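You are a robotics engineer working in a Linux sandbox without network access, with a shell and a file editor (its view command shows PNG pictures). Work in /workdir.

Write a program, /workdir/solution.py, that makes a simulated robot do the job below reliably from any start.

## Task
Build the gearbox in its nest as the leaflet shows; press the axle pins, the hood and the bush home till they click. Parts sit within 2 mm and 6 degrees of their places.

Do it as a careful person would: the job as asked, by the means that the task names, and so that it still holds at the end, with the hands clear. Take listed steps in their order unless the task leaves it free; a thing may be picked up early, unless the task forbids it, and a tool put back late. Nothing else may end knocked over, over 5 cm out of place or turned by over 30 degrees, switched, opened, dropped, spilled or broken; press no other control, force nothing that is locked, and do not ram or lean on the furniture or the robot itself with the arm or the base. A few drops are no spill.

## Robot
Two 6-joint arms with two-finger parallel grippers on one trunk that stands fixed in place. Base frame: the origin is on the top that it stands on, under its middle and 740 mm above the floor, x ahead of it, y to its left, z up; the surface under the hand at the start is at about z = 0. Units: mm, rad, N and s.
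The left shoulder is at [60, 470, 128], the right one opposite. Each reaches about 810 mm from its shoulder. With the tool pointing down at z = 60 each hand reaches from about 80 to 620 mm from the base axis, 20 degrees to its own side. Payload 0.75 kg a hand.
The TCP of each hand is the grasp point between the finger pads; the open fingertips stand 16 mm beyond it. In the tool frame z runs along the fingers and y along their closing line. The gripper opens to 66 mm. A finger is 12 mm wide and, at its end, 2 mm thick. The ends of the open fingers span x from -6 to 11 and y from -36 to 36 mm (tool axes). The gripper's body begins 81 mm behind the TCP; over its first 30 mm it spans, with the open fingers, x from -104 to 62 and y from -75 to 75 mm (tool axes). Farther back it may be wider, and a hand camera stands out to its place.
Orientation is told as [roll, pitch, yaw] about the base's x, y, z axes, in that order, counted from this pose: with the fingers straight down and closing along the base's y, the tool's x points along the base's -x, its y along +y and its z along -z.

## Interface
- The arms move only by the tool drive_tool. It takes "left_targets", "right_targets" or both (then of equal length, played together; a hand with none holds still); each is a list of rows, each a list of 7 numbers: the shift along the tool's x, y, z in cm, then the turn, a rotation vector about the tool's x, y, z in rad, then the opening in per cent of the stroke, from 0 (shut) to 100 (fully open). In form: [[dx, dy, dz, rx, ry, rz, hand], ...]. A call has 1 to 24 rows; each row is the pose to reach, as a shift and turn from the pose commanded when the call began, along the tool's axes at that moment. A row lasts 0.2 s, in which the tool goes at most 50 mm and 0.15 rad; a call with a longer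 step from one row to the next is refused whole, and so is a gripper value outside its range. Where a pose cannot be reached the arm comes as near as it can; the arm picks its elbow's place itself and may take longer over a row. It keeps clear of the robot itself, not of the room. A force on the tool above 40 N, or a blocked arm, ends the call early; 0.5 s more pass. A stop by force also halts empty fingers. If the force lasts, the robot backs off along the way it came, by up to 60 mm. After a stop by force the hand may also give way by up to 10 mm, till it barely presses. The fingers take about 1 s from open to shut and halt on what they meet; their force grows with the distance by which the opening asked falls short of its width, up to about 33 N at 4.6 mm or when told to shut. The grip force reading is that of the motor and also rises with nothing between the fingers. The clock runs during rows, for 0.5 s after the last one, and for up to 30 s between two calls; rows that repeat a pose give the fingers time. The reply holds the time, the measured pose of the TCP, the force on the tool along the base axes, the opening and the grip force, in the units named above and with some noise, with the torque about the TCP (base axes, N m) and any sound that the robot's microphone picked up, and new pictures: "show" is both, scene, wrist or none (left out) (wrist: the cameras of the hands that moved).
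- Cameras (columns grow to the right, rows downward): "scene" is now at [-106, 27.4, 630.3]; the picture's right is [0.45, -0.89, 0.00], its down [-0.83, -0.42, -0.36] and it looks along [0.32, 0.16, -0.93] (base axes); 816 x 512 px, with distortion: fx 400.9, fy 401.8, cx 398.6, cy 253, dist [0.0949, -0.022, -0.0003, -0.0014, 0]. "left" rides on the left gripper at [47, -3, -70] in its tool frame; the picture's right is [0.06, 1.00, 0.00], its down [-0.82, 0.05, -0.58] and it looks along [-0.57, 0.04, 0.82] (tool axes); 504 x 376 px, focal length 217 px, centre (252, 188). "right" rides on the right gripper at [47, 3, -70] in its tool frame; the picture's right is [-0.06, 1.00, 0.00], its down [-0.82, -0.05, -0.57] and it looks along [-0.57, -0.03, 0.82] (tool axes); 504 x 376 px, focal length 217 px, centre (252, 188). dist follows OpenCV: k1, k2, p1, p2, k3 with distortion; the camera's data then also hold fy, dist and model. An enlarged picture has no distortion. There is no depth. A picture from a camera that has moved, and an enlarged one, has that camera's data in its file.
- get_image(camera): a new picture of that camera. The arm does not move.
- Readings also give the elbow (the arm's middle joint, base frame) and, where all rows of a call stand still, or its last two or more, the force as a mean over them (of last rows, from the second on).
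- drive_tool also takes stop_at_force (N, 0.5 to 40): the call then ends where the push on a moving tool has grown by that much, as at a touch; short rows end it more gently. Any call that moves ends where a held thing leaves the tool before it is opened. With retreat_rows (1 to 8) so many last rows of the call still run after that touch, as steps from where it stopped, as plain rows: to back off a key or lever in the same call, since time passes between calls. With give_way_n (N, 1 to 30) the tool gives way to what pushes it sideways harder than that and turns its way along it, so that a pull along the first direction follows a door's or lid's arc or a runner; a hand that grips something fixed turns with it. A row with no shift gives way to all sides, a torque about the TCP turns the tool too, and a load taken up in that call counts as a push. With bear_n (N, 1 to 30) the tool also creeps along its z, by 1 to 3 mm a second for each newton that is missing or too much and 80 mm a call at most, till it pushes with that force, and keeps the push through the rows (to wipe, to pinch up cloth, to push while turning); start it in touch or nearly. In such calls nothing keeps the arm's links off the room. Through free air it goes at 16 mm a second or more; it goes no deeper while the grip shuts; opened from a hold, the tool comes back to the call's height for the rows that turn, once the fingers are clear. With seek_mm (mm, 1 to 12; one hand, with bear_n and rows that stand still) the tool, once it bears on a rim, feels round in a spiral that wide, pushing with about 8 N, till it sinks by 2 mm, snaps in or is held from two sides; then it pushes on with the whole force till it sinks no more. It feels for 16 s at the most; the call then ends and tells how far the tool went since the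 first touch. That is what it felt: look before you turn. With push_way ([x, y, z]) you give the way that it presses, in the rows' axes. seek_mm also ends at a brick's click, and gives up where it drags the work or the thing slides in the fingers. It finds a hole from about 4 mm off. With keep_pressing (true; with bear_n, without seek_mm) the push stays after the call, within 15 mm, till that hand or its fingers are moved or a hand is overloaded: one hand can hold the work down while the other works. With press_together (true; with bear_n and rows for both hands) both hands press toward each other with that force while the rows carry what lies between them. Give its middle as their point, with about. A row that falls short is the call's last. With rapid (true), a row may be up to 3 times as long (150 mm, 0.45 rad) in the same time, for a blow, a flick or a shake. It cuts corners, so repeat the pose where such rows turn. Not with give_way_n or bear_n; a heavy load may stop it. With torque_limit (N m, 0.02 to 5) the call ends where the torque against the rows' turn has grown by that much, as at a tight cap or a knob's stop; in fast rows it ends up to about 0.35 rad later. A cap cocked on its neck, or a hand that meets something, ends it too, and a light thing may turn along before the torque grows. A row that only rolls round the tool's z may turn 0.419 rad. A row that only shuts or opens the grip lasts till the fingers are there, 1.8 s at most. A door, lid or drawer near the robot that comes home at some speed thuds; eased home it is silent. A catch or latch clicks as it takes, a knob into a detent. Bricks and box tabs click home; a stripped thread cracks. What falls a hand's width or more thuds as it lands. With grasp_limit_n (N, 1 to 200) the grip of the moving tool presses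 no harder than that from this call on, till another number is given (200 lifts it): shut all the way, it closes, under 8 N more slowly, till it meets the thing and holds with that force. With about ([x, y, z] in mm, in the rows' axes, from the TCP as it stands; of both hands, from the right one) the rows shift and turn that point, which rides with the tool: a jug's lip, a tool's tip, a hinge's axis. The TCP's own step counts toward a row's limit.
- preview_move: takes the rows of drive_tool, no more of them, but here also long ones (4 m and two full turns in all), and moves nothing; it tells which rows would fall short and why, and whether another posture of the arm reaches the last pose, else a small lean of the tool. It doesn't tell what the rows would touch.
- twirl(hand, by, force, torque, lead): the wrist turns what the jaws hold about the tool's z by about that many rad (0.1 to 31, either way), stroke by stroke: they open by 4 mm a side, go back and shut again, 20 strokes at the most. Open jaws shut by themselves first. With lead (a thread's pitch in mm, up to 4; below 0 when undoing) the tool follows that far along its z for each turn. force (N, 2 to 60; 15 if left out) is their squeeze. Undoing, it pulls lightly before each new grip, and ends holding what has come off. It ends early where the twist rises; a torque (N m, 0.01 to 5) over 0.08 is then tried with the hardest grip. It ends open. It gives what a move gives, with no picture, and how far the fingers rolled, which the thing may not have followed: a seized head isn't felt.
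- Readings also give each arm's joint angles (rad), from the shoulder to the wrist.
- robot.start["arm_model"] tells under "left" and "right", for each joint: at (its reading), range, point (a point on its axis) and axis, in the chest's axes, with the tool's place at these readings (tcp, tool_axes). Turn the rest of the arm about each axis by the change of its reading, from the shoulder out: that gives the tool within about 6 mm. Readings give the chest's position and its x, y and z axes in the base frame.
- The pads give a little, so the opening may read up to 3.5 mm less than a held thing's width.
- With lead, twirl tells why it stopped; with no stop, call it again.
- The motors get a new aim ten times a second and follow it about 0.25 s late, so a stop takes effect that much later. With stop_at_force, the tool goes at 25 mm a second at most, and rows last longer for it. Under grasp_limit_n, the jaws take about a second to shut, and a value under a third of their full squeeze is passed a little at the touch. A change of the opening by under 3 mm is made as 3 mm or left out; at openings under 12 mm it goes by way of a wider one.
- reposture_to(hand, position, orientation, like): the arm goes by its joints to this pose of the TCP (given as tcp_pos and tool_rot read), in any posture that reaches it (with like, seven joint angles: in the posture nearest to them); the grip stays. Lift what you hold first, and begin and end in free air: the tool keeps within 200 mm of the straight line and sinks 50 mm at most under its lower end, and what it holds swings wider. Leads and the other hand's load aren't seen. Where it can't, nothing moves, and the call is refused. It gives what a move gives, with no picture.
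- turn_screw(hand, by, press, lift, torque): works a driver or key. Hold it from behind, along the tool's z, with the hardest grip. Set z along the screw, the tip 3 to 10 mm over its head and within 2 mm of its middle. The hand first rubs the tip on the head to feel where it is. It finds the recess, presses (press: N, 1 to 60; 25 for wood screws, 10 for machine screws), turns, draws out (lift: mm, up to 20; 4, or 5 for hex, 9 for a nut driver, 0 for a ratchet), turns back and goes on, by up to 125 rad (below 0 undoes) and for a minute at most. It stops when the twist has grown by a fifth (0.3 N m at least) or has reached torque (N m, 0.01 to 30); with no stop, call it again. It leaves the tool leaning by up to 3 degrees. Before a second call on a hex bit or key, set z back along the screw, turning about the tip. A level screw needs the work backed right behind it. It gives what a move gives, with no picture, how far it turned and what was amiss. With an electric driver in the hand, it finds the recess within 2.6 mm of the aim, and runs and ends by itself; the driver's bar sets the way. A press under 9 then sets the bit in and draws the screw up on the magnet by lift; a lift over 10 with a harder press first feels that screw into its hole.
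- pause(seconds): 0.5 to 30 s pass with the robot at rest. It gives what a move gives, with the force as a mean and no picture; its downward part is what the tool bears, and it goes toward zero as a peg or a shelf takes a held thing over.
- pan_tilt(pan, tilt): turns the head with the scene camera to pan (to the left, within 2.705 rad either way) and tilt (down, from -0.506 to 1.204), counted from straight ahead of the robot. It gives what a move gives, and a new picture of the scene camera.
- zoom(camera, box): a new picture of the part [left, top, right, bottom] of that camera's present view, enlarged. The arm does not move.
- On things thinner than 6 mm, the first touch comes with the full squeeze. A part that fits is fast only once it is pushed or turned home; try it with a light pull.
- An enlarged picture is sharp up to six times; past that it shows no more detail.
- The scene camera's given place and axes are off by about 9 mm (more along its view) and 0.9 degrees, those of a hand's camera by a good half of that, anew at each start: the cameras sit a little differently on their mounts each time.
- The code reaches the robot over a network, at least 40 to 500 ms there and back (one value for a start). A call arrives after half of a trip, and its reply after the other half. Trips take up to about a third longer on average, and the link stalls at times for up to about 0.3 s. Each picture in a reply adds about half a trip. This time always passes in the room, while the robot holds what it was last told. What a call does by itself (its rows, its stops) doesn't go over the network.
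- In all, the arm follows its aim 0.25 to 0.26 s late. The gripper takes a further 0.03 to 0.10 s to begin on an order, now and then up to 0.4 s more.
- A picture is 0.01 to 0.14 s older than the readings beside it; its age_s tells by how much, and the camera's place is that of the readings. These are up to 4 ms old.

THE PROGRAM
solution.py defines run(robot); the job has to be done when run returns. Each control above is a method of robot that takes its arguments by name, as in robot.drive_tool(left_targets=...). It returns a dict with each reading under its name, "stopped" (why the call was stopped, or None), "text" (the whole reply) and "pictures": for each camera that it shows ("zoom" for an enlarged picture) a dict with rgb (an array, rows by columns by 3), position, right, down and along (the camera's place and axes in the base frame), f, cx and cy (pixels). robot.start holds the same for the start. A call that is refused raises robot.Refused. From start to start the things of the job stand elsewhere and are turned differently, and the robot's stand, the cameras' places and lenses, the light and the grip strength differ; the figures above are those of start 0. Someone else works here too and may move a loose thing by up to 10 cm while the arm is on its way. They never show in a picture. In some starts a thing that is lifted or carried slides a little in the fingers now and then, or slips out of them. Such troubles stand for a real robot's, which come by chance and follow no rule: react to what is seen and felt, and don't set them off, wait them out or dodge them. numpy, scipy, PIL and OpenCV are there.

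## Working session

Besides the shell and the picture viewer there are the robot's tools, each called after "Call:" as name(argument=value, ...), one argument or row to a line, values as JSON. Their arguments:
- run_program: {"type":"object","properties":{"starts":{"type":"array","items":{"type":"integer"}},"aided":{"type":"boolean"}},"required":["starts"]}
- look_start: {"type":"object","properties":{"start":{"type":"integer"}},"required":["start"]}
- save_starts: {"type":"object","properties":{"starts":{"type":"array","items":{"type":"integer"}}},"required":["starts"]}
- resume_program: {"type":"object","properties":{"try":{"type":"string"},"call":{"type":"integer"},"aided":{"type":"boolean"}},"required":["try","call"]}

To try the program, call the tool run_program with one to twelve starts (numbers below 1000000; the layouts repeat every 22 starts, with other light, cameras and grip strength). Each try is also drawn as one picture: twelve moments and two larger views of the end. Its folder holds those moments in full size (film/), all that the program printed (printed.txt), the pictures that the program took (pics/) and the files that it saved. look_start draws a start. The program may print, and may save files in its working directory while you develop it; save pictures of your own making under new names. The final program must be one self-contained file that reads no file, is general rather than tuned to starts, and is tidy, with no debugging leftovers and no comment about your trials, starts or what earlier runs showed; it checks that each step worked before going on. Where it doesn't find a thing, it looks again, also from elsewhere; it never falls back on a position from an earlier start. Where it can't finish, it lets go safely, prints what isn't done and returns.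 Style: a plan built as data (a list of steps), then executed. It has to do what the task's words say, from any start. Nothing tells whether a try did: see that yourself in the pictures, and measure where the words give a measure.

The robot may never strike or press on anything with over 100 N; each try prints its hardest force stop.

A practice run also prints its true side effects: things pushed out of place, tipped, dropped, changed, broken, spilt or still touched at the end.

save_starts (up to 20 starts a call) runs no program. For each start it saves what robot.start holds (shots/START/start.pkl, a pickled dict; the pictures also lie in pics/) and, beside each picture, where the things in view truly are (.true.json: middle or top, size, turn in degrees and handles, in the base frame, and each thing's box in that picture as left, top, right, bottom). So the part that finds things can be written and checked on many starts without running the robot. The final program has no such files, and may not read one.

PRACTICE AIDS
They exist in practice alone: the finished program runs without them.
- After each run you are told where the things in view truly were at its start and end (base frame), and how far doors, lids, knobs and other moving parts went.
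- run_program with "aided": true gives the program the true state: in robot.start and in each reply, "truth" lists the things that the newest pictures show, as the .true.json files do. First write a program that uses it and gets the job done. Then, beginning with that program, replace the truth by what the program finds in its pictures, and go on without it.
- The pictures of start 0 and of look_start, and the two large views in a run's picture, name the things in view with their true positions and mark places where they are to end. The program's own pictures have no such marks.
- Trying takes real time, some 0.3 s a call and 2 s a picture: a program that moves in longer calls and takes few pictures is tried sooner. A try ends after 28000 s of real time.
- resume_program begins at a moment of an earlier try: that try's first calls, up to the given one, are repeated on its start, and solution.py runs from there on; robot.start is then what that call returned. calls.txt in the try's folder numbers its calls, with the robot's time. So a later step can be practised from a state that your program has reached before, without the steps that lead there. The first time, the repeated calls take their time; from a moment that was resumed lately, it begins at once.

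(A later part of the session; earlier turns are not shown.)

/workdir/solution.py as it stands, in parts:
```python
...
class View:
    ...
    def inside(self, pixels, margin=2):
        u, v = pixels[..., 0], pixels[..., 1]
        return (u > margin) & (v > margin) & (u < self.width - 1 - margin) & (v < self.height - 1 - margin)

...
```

View /workdir/v/a.png

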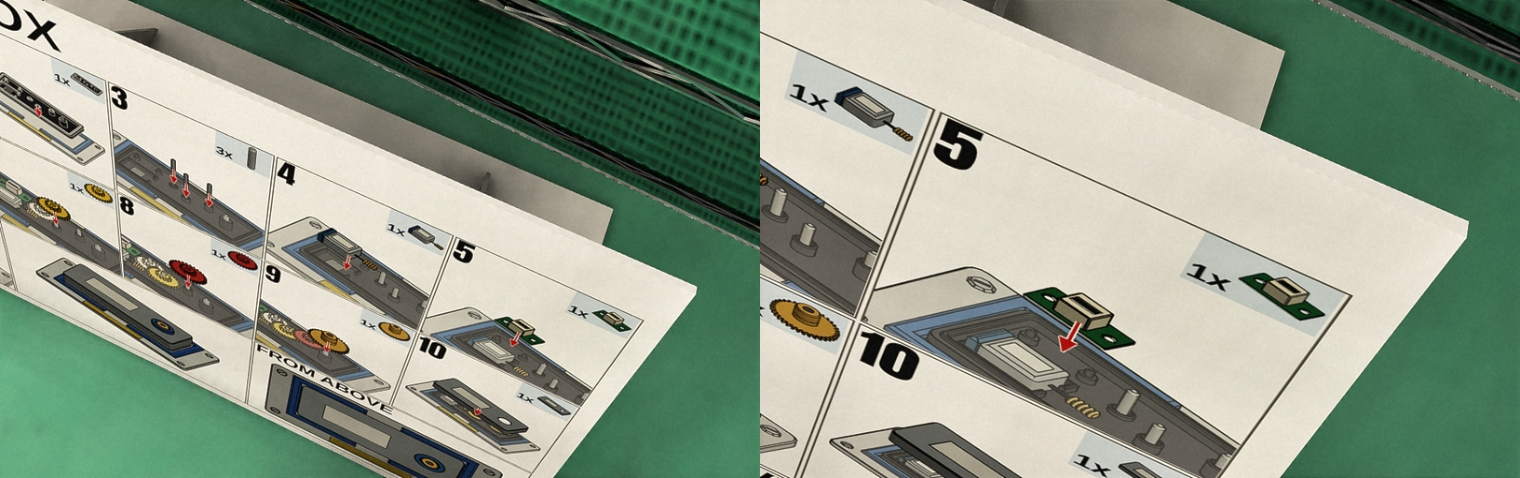

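Call:
run_program(
  starts=[178,181,183,185,186,191,193],
)

```text
start 178: the program ran to its end; ended at 763 s after 675 calls; force stops 0; side effects: none; picture: runs/059_start178/film.png
truly, at the start (base frame, mm): gear housing middle [189.0, -81.0, 18.0], turned -11.0 degrees; white gear middle [227.0, 273.0, 18.0], turned 116.0 degrees; yellow gear middle [201.0, 327.0, 18.0], turned 116.0 degrees; red gear middle [252.0, 219.0, 18.0], turned 116.0 degrees; output gear middle [-167.0, 278.0, 10.0], turned -92.0 degrees; worm motor middle [72.0, -267.0, 9.0], turned 73.0 degrees; motor driver board middle [74.0, -99.0, 12.0], turned 44.0 degrees; gearbox hood middle [-47.0, 317.0, 10.0], turned 67.0 degrees; output bush middle [-35.0, 91.0, 6.0], turned 97.0 degrees; gear parts board middle [186.0, 254.0, 9.0], turned 116.0 degrees
truly, at the end (base frame, mm): gear housing middle [80.0, 70.0, 23.0], turned 90.0 degrees; output gear middle [81.0, 112.0, 38.0], turned 45.0 degrees; gearbox hood middle [80.0, 70.0, 28.0], turned 90.0 degrees; output bush middle [81.0, 113.0, 42.0], turned 56.0 degrees; gear parts board middle [186.0, 255.0, 9.0], turned 115.0 degrees; housing parts board middle [58.0, -158.0, 6.0], turned 88.0 degrees
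Trying to set the housing into the nest: the housing slipped out of the fingers.
The gearbox is built.

start 181: the program ran to its end; ended at 791 s after 687 calls; force stops 0; side effects: none; picture: runs/059_start181/film.png
truly, at the start (base frame, mm): gear housing middle [31.0, -227.0, 20.0], turned -130.0 degrees; white gear middle [291.0, 184.0, 18.0], turned 90.0 degrees; yellow gear middle [291.0, 244.0, 18.0], turned 90.0 degrees; red gear middle [292.0, 124.0, 18.0], turned 90.0 degrees; output gear middle [141.0, 14.0, 20.0], turned -152.0 degrees; worm motor middle [247.0, -248.0, 8.0], turned -10.0 degrees; motor driver board middle [28.0, -329.0, 12.0], turned -69.0 degrees; gearbox hood middle [15.0, 219.0, 10.0], turned 126.0 degrees; output bush middle [273.0, -108.0, 6.0], turned -35.0 degrees; gear parts board middle [246.0, 183.0, 9.0], turned 90.0 degrees; housing parts board middle [68.0, -268.0, 6.0], turned 89.0 degrees
truly, at the end (base frame, mm): gear housing middle [130.0, -30.0, 23.0], turned 90.0 degrees; output gear middle [131.0, 12.0, 38.0], turned -141.0 degrees; gearbox hood middle [130.0, -30.0, 28.0], turned 90.0 degrees; output bush middle [131.0, 13.0, 42.0], turned 52.0 degrees; gear parts board middle [247.0, 184.0, 9.0], turned 91.0 degrees; housing parts board middle [68.0, -268.0, 6.0], turned 89.0 degrees
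The gearbox is built.

start 183: the program ran to its end; ended at 1058 s after 711 calls; force stops 0; side effects: none; picture: runs/059_start183/film.png
truly, at the start (base frame, mm): gear housing middle [307.0, -276.0, 15.0], turned -63.0 degrees; white gear middle [169.0, 196.0, 18.0], turned 116.0 degrees; yellow gear middle [143.0, 250.0, 18.0], turned 116.0 degrees; red gear middle [195.0, 142.0, 18.0], turned 116.0 degrees; output gear middle [47.0, 336.0, 10.0], turned -152.0 degrees; worm motor middle [-13.0, -103.0, 8.0], turned -81.0 degrees; motor driver board middle [201.0, -123.0, 7.0], turned -171.0 degrees; gearbox hood middle [-158.0, 235.0, 10.0], turned 179.0 degrees; output bush middle [183.0, -80.0, 6.0], turned -128.0 degrees; gear parts board middle [128.0, 177.0, 9.0], turned 116.0 degrees; housing parts board middle [65.0, -265.0, 6.0], turned 90.0 degrees
truly, at the end (base frame, mm): gear housing middle [80.0, -30.0, 23.0], turned 90.0 degrees; output gear middle [80.0, 13.0, 38.0], turned -70.0 degrees; gearbox hood middle [80.0, -30.0, 28.0], turned 90.0 degrees; output bush middle [80.0, 13.0, 42.0], turned -133.0 degrees; gear parts board middle [128.0, 178.0, 9.0], turned 116.0 degrees; housing parts board middle [65.0, -265.0, 6.0], turned 90.0 degrees
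The gearbox is built.

start 185: the program ran to its end; ended at 1343 s after 893 calls; force stops 0; side effects: none; picture: runs/059_start185/film.png
truly, at the start (base frame, mm): gear housing middle [59.0, -207.0, 20.0], turned -24.0 degrees; white gear middle [169.0, 222.0, 18.0], turned 88.0 degrees; yellow gear middle [171.0, 282.0, 18.0], turned 88.0 degrees; red gear middle [167.0, 162.0, 18.0], turned 88.0 degrees; output gear middle [-21.0, 129.0, 10.0], turned -83.0 degrees; worm motor middle [89.0, -338.0, 8.0], turned 43.0 degrees; motor driver board middle [174.0, 83.0, 18.0], turned 2.0 degrees; gearbox hood middle [-46.0, 233.0, 10.0], turned 6.0 degrees; output bush middle [195.0, -198.0, 11.0], turned 46.0 degrees; housing parts board middle [142.0, -175.0, 6.0], turned 99.0 degrees; gear parts board middle [124.0, 224.0, 9.0], turned 88.0 degrees
truly, at the end (base frame, mm): gear housing middle [130.0, 20.0, 23.0], turned 90.0 degrees; output gear middle [131.0, 63.0, 38.0], turned -27.0 degrees; gearbox hood middle [130.0, 20.0, 28.0], turned 90.0 degrees; output bush middle [131.0, 63.0, 42.0], turned 51.0 degrees; gear parts board middle [125.0, 223.0, 9.0], turned 88.0 degrees; housing parts board middle [142.0, -175.0, 6.0], turned 99.0 degrees
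Trying to lay the motor into its pocket: the motor is not where it was.
The gearbox is built.

start 186: the program ran to its end; ended at 1426 s after 797 calls; force stops 0; side effects: none; picture: runs/059_start186/film.png
truly, at the start (base frame, mm): gear housing middle [321.0, -117.0, 15.0], turned -52.0 degrees; white gear middle [192.0, 281.0, 18.0], turned 116.0 degrees; yellow gear middle [166.0, 335.0, 18.0], turned 116.0 degrees; red gear middle [219.0, 228.0, 18.0], turned 116.0 degrees; output gear middle [130.0, 136.0, 13.0], turned -13.0 degrees; worm motor middle [148.0, -231.0, 13.0], turned 125.0 degrees; motor driver board middle [129.0, 50.0, 15.0], turned -57.0 degrees; gearbox hood middle [-109.0, 253.0, 10.0], turned 66.0 degrees; output bush middle [-22.0, -152.0, 6.0], turned -55.0 degrees; gear parts board middle [152.0, 262.0, 9.0], turned 116.0 degrees; housing parts board middle [113.0, -211.0, 6.0], turned 89.0 degrees
truly, at the end (base frame, mm): gear housing middle [130.0, 20.0, 23.0], turned 90.0 degrees; output gear middle [130.0, 64.0, 38.0], turned -20.0 degrees; gearbox hood middle [130.0, 20.0, 28.0], turned 90.0 degrees; output bush middle [131.0, 63.0, 42.0], turned 144.0 degrees; gear parts board middle [153.0, 261.0, 9.0], turned 117.0 degrees; housing parts board middle [113.0, -211.0, 6.0], turned 89.0 degrees
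Trying to press the first axle pin home: no pin stands in that hole of the rack.
Trying to lay the motor into its pocket: the motor is not where it was.
Trying to put the output gear on its shaft: the output gear slipped out of the fingers.
The gearbox is built.

start 191: the program ran to its end; ended at 867 s after 602 calls; force stops 0; side effects: none; picture: runs/059_start191/film.png
truly, at the start (base frame, mm): gear housing middle [10.0, -187.0, 19.0], turned 70.0 degrees; white gear middle [283.0, 233.0, 18.0], turned 73.0 degrees; yellow gear middle [301.0, 290.0, 18.0], turned 73.0 degrees; red gear middle [265.0, 176.0, 18.0], turned 73.0 degrees; output gear middle [74.0, 126.0, 10.0], turned -152.0 degrees; worm motor middle [316.0, -139.0, 8.0], turned -60.0 degrees; motor driver board middle [284.0, -301.0, 7.0], turned -53.0 degrees; gearbox hood middle [-35.0, 200.0, 10.0], turned -66.0 degrees; output bush middle [263.0, -214.0, 6.0], turned 123.0 degrees; gear parts board middle [240.0, 246.0, 9.0], turned 73.0 degrees; housing parts board middle [107.0, -195.0, 6.0], turned 87.0 degrees
truly, at the end (base frame, mm): gear housing middle [130.0, 20.0, 23.0], turned 90.0 degrees; output gear middle [131.0, 63.0, 38.0], turned -135.0 degrees; gearbox hood middle [130.0, 20.0, 28.0], turned 90.0 degrees; output bush middle [131.0, 63.0, 42.0], turned 143.0 degrees; gear parts board middle [241.0, 245.0, 9.0], turned 73.0 degrees; housing parts board middle [107.0, -195.0, 6.0], turned 87.0 degrees
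The gearbox is built.

start 193: the program ran to its end; ended at 932 s after 667 calls; force stops 0; side effects: none; picture: runs/059_start193/film.png
truly, at the start (base frame, mm): gear housing middle [352.0, -164.0, 15.0], turned -15.0 degrees; white gear middle [171.0, 262.0, 18.0], turned 82.0 degrees; yellow gear middle [179.0, 322.0, 18.0], turned 82.0 degrees; red gear middle [163.0, 203.0, 18.0], turned 82.0 degrees; output gear middle [45.0, 293.0, 13.0], turned -123.0 degrees; worm motor middle [190.0, -288.0, 12.0], turned 77.0 degrees; motor driver board middle [295.0, -47.0, 7.0], turned 158.0 degrees; gearbox hood middle [-128.0, 216.0, 10.0], turned -161.0 degrees; output bush middle [279.0, 91.0, 6.0], turned -68.0 degrees; housing parts board middle [102.0, -221.0, 6.0], turned 118.0 degrees; gear parts board middle [126.0, 268.0, 9.0], turned 82.0 degrees
truly, at the end (base frame, mm): gear housing middle [130.0, 20.0, 23.0], turned 90.0 degrees; output gear middle [131.0, 62.0, 38.0], turned -75.0 degrees; gearbox hood middle [130.0, 20.0, 28.0], turned 90.0 degrees; output bush middle [131.0, 63.0, 42.0], turned -67.0 degrees; gear parts board middle [126.0, 267.0, 9.0], turned 82.0 degrees; housing parts board middle [102.0, -221.0, 6.0], turned 118.0 degrees
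The gearbox is built.
```

```bash
cd /workdir && cmp solution.py bak/final_056.py && cmp solution.py runs/059_start186/solution.py && cmp solution.py runs/056_start188/solution.py && echo same; cat > /tmp/sheet.py <<'EOF'
import glob, json, numpy as np, cv2
nests = {188:(130,20),190:(80,-30),172:(130,20),174:(130,20),175:(80,-30),176:(80,-30),177:(130,20),178:(80,70),181:(130,-30),183:(80,-30),185:(130,20),186:(130,20),191:(130,20),193:(130,20)}
def proj(c,pt):
    v=np.array(pt)-np.array(c['position']); z=v@c['along']
    return c['cx']+c['f']*(v@c['right'])/z, c['cy']+c['f']*(v@c['down'])/z, z
def crop(f,c,pt,mm,size,text):
    u,w,z=proj(c,pt); k=size[1]/2/(mm*c['f']/z)
    t=cv2.warpAffine(cv2.imread(f[:-4]+'png'),np.array([[k,0,size[0]/2-k*u],[0,k,size[1]/2-k*w]]),size,flags=cv2.INTER_CUBIC)
    t=(255*(t/255.)**0.7).astype(np.uint8); cv2.putText(t,text,(4,18),0,0.55,(255,255,0),2); return t
def count(f,c,pt,mm,test):
    u,w,z=proj(c,pt); r=int(mm*c['f']/z); hsv=cv2.cvtColor(cv2.imread(f[:-4]+'png'),cv2.COLOR_BGR2HSV)
    b=hsv[max(0,int(w)-r):max(0,int(w)+r),max(0,int(u)-r):max(0,int(u)+r)]
    return test(b[...,0],b[...,1],b[...,2]).sum()*(z/c['f'])**2
tiles=[]
for s,(x,y) in nests.items():
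    d=glob.glob('runs/05[69]_start%d'%s)[0]
    files=sorted(glob.glob(d+'/pics/*_left.json')+glob.glob(d+'/pics/*_right.json'),key=lambda f:int(f.split('/')[-1].split('_')[0]))
    visits=[[]]
    for f in files:
        c=json.load(open(f)); p=c['position']; u,w,z=proj(c,(x,y,20))
        if z>0 and np.hypot(p[0]-x,p[1]-y)<135 and 60<u<440 and -30<w<360: visits[-1].append((f,c))
        elif visits[-1]: visits.append([])
    ends=[v[-1] for v in visits if v]
    gears=[e for e in ends if count(*e,(x,y,20),60,lambda h,s,v:((h<6)|(h>172))&(s>130)&(v>50))>40][-1]
    pcb=[count(*e,(x-14,y-43,18),15,lambda h,s,v:(h>55)&(h<85)&(s>150)&(v>25)&(v<130)) for e in ends[:ends.index(gears)+1]]
    board=ends[max(k for k,n in enumerate(pcb) if n>=0.6*max(pcb))]
    tiles.append(np.hstack([crop(*gears,(x,y,22),62,(220,250),str(s)),crop(*board,(x-6,y-40,20),34,(160,250),'board')]))
while len(tiles)%4: tiles.append(np.zeros_like(tiles[0]))
cv2.imwrite('v/inside.png',np.vstack([np.hstack(tiles[i:i+4]) for i in range(0,len(tiles),4)]))
EOF
python3 /tmp/sheet.py; head -12 solution.py
```

```text
same
"""Builds the gearbox in its nest: housing, axle pins, motor, driver board, gears, hood and bush.

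Things are found by fitting edge models to the pictures of the head and the hands. Views of the nest tell how each
arm's joints err, and every part is measured again in the fingers and over its seat before it is lowered. A step has
worked when its catch is heard to click or its part is seen in its seat; otherwise the part is sought and fitted anew.
The steps are listed in PLAN, at the end. Lengths are in mm, angles in rad and forces in N; poses are 4 x 4 matrices.
"""

import copy
import math
import re
```

View /workdir/v/inside.png

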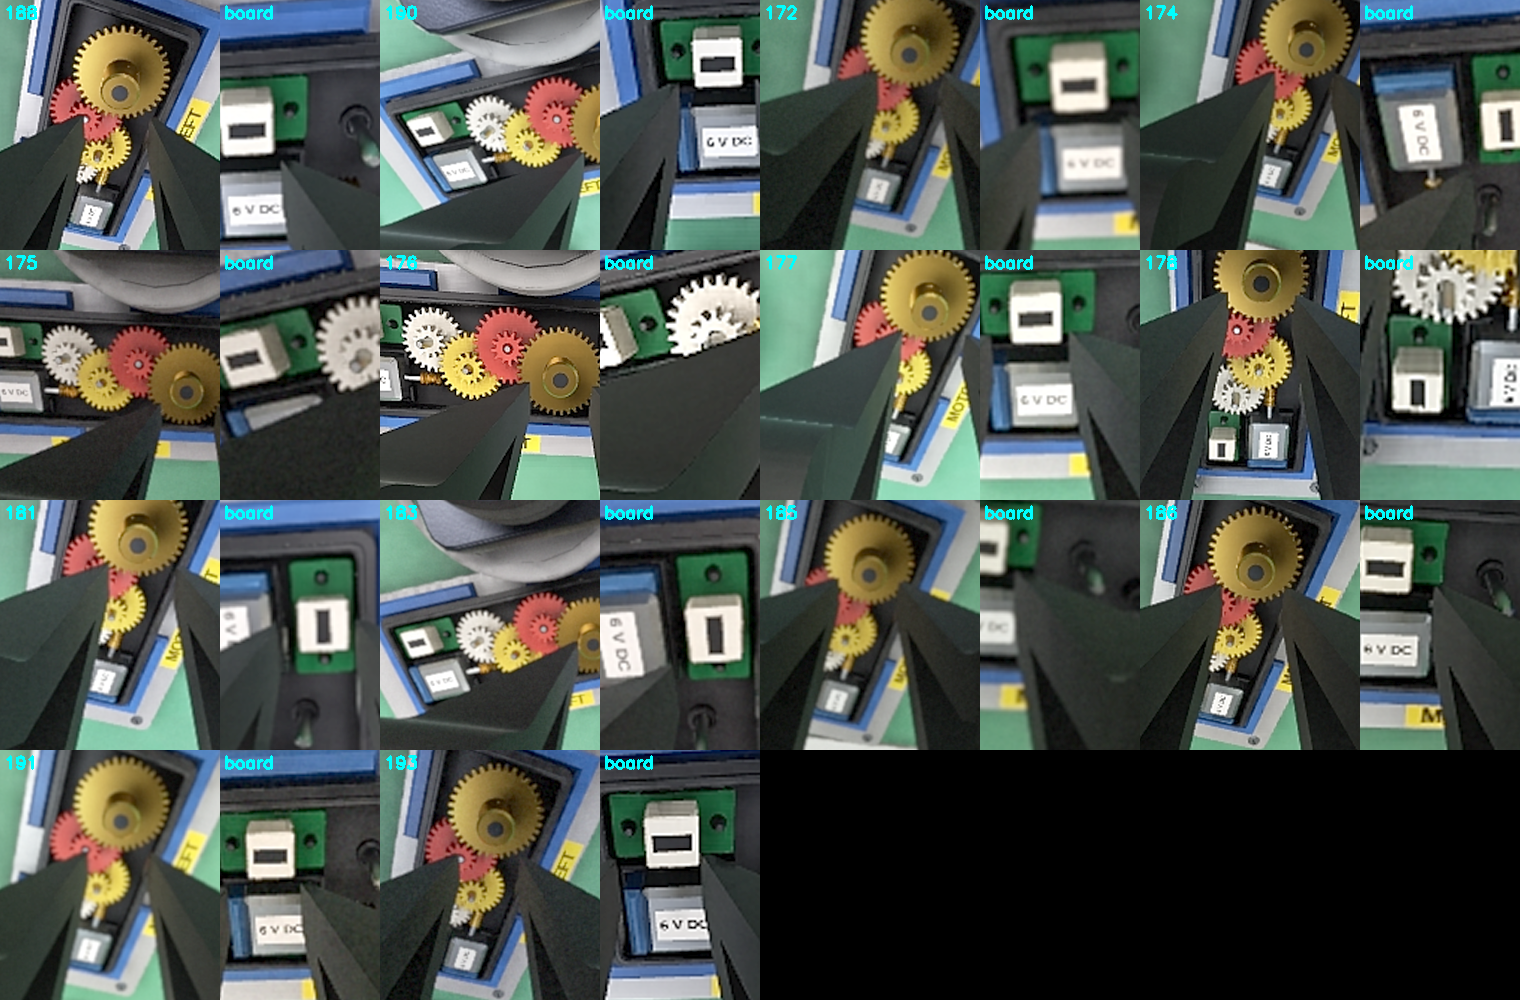

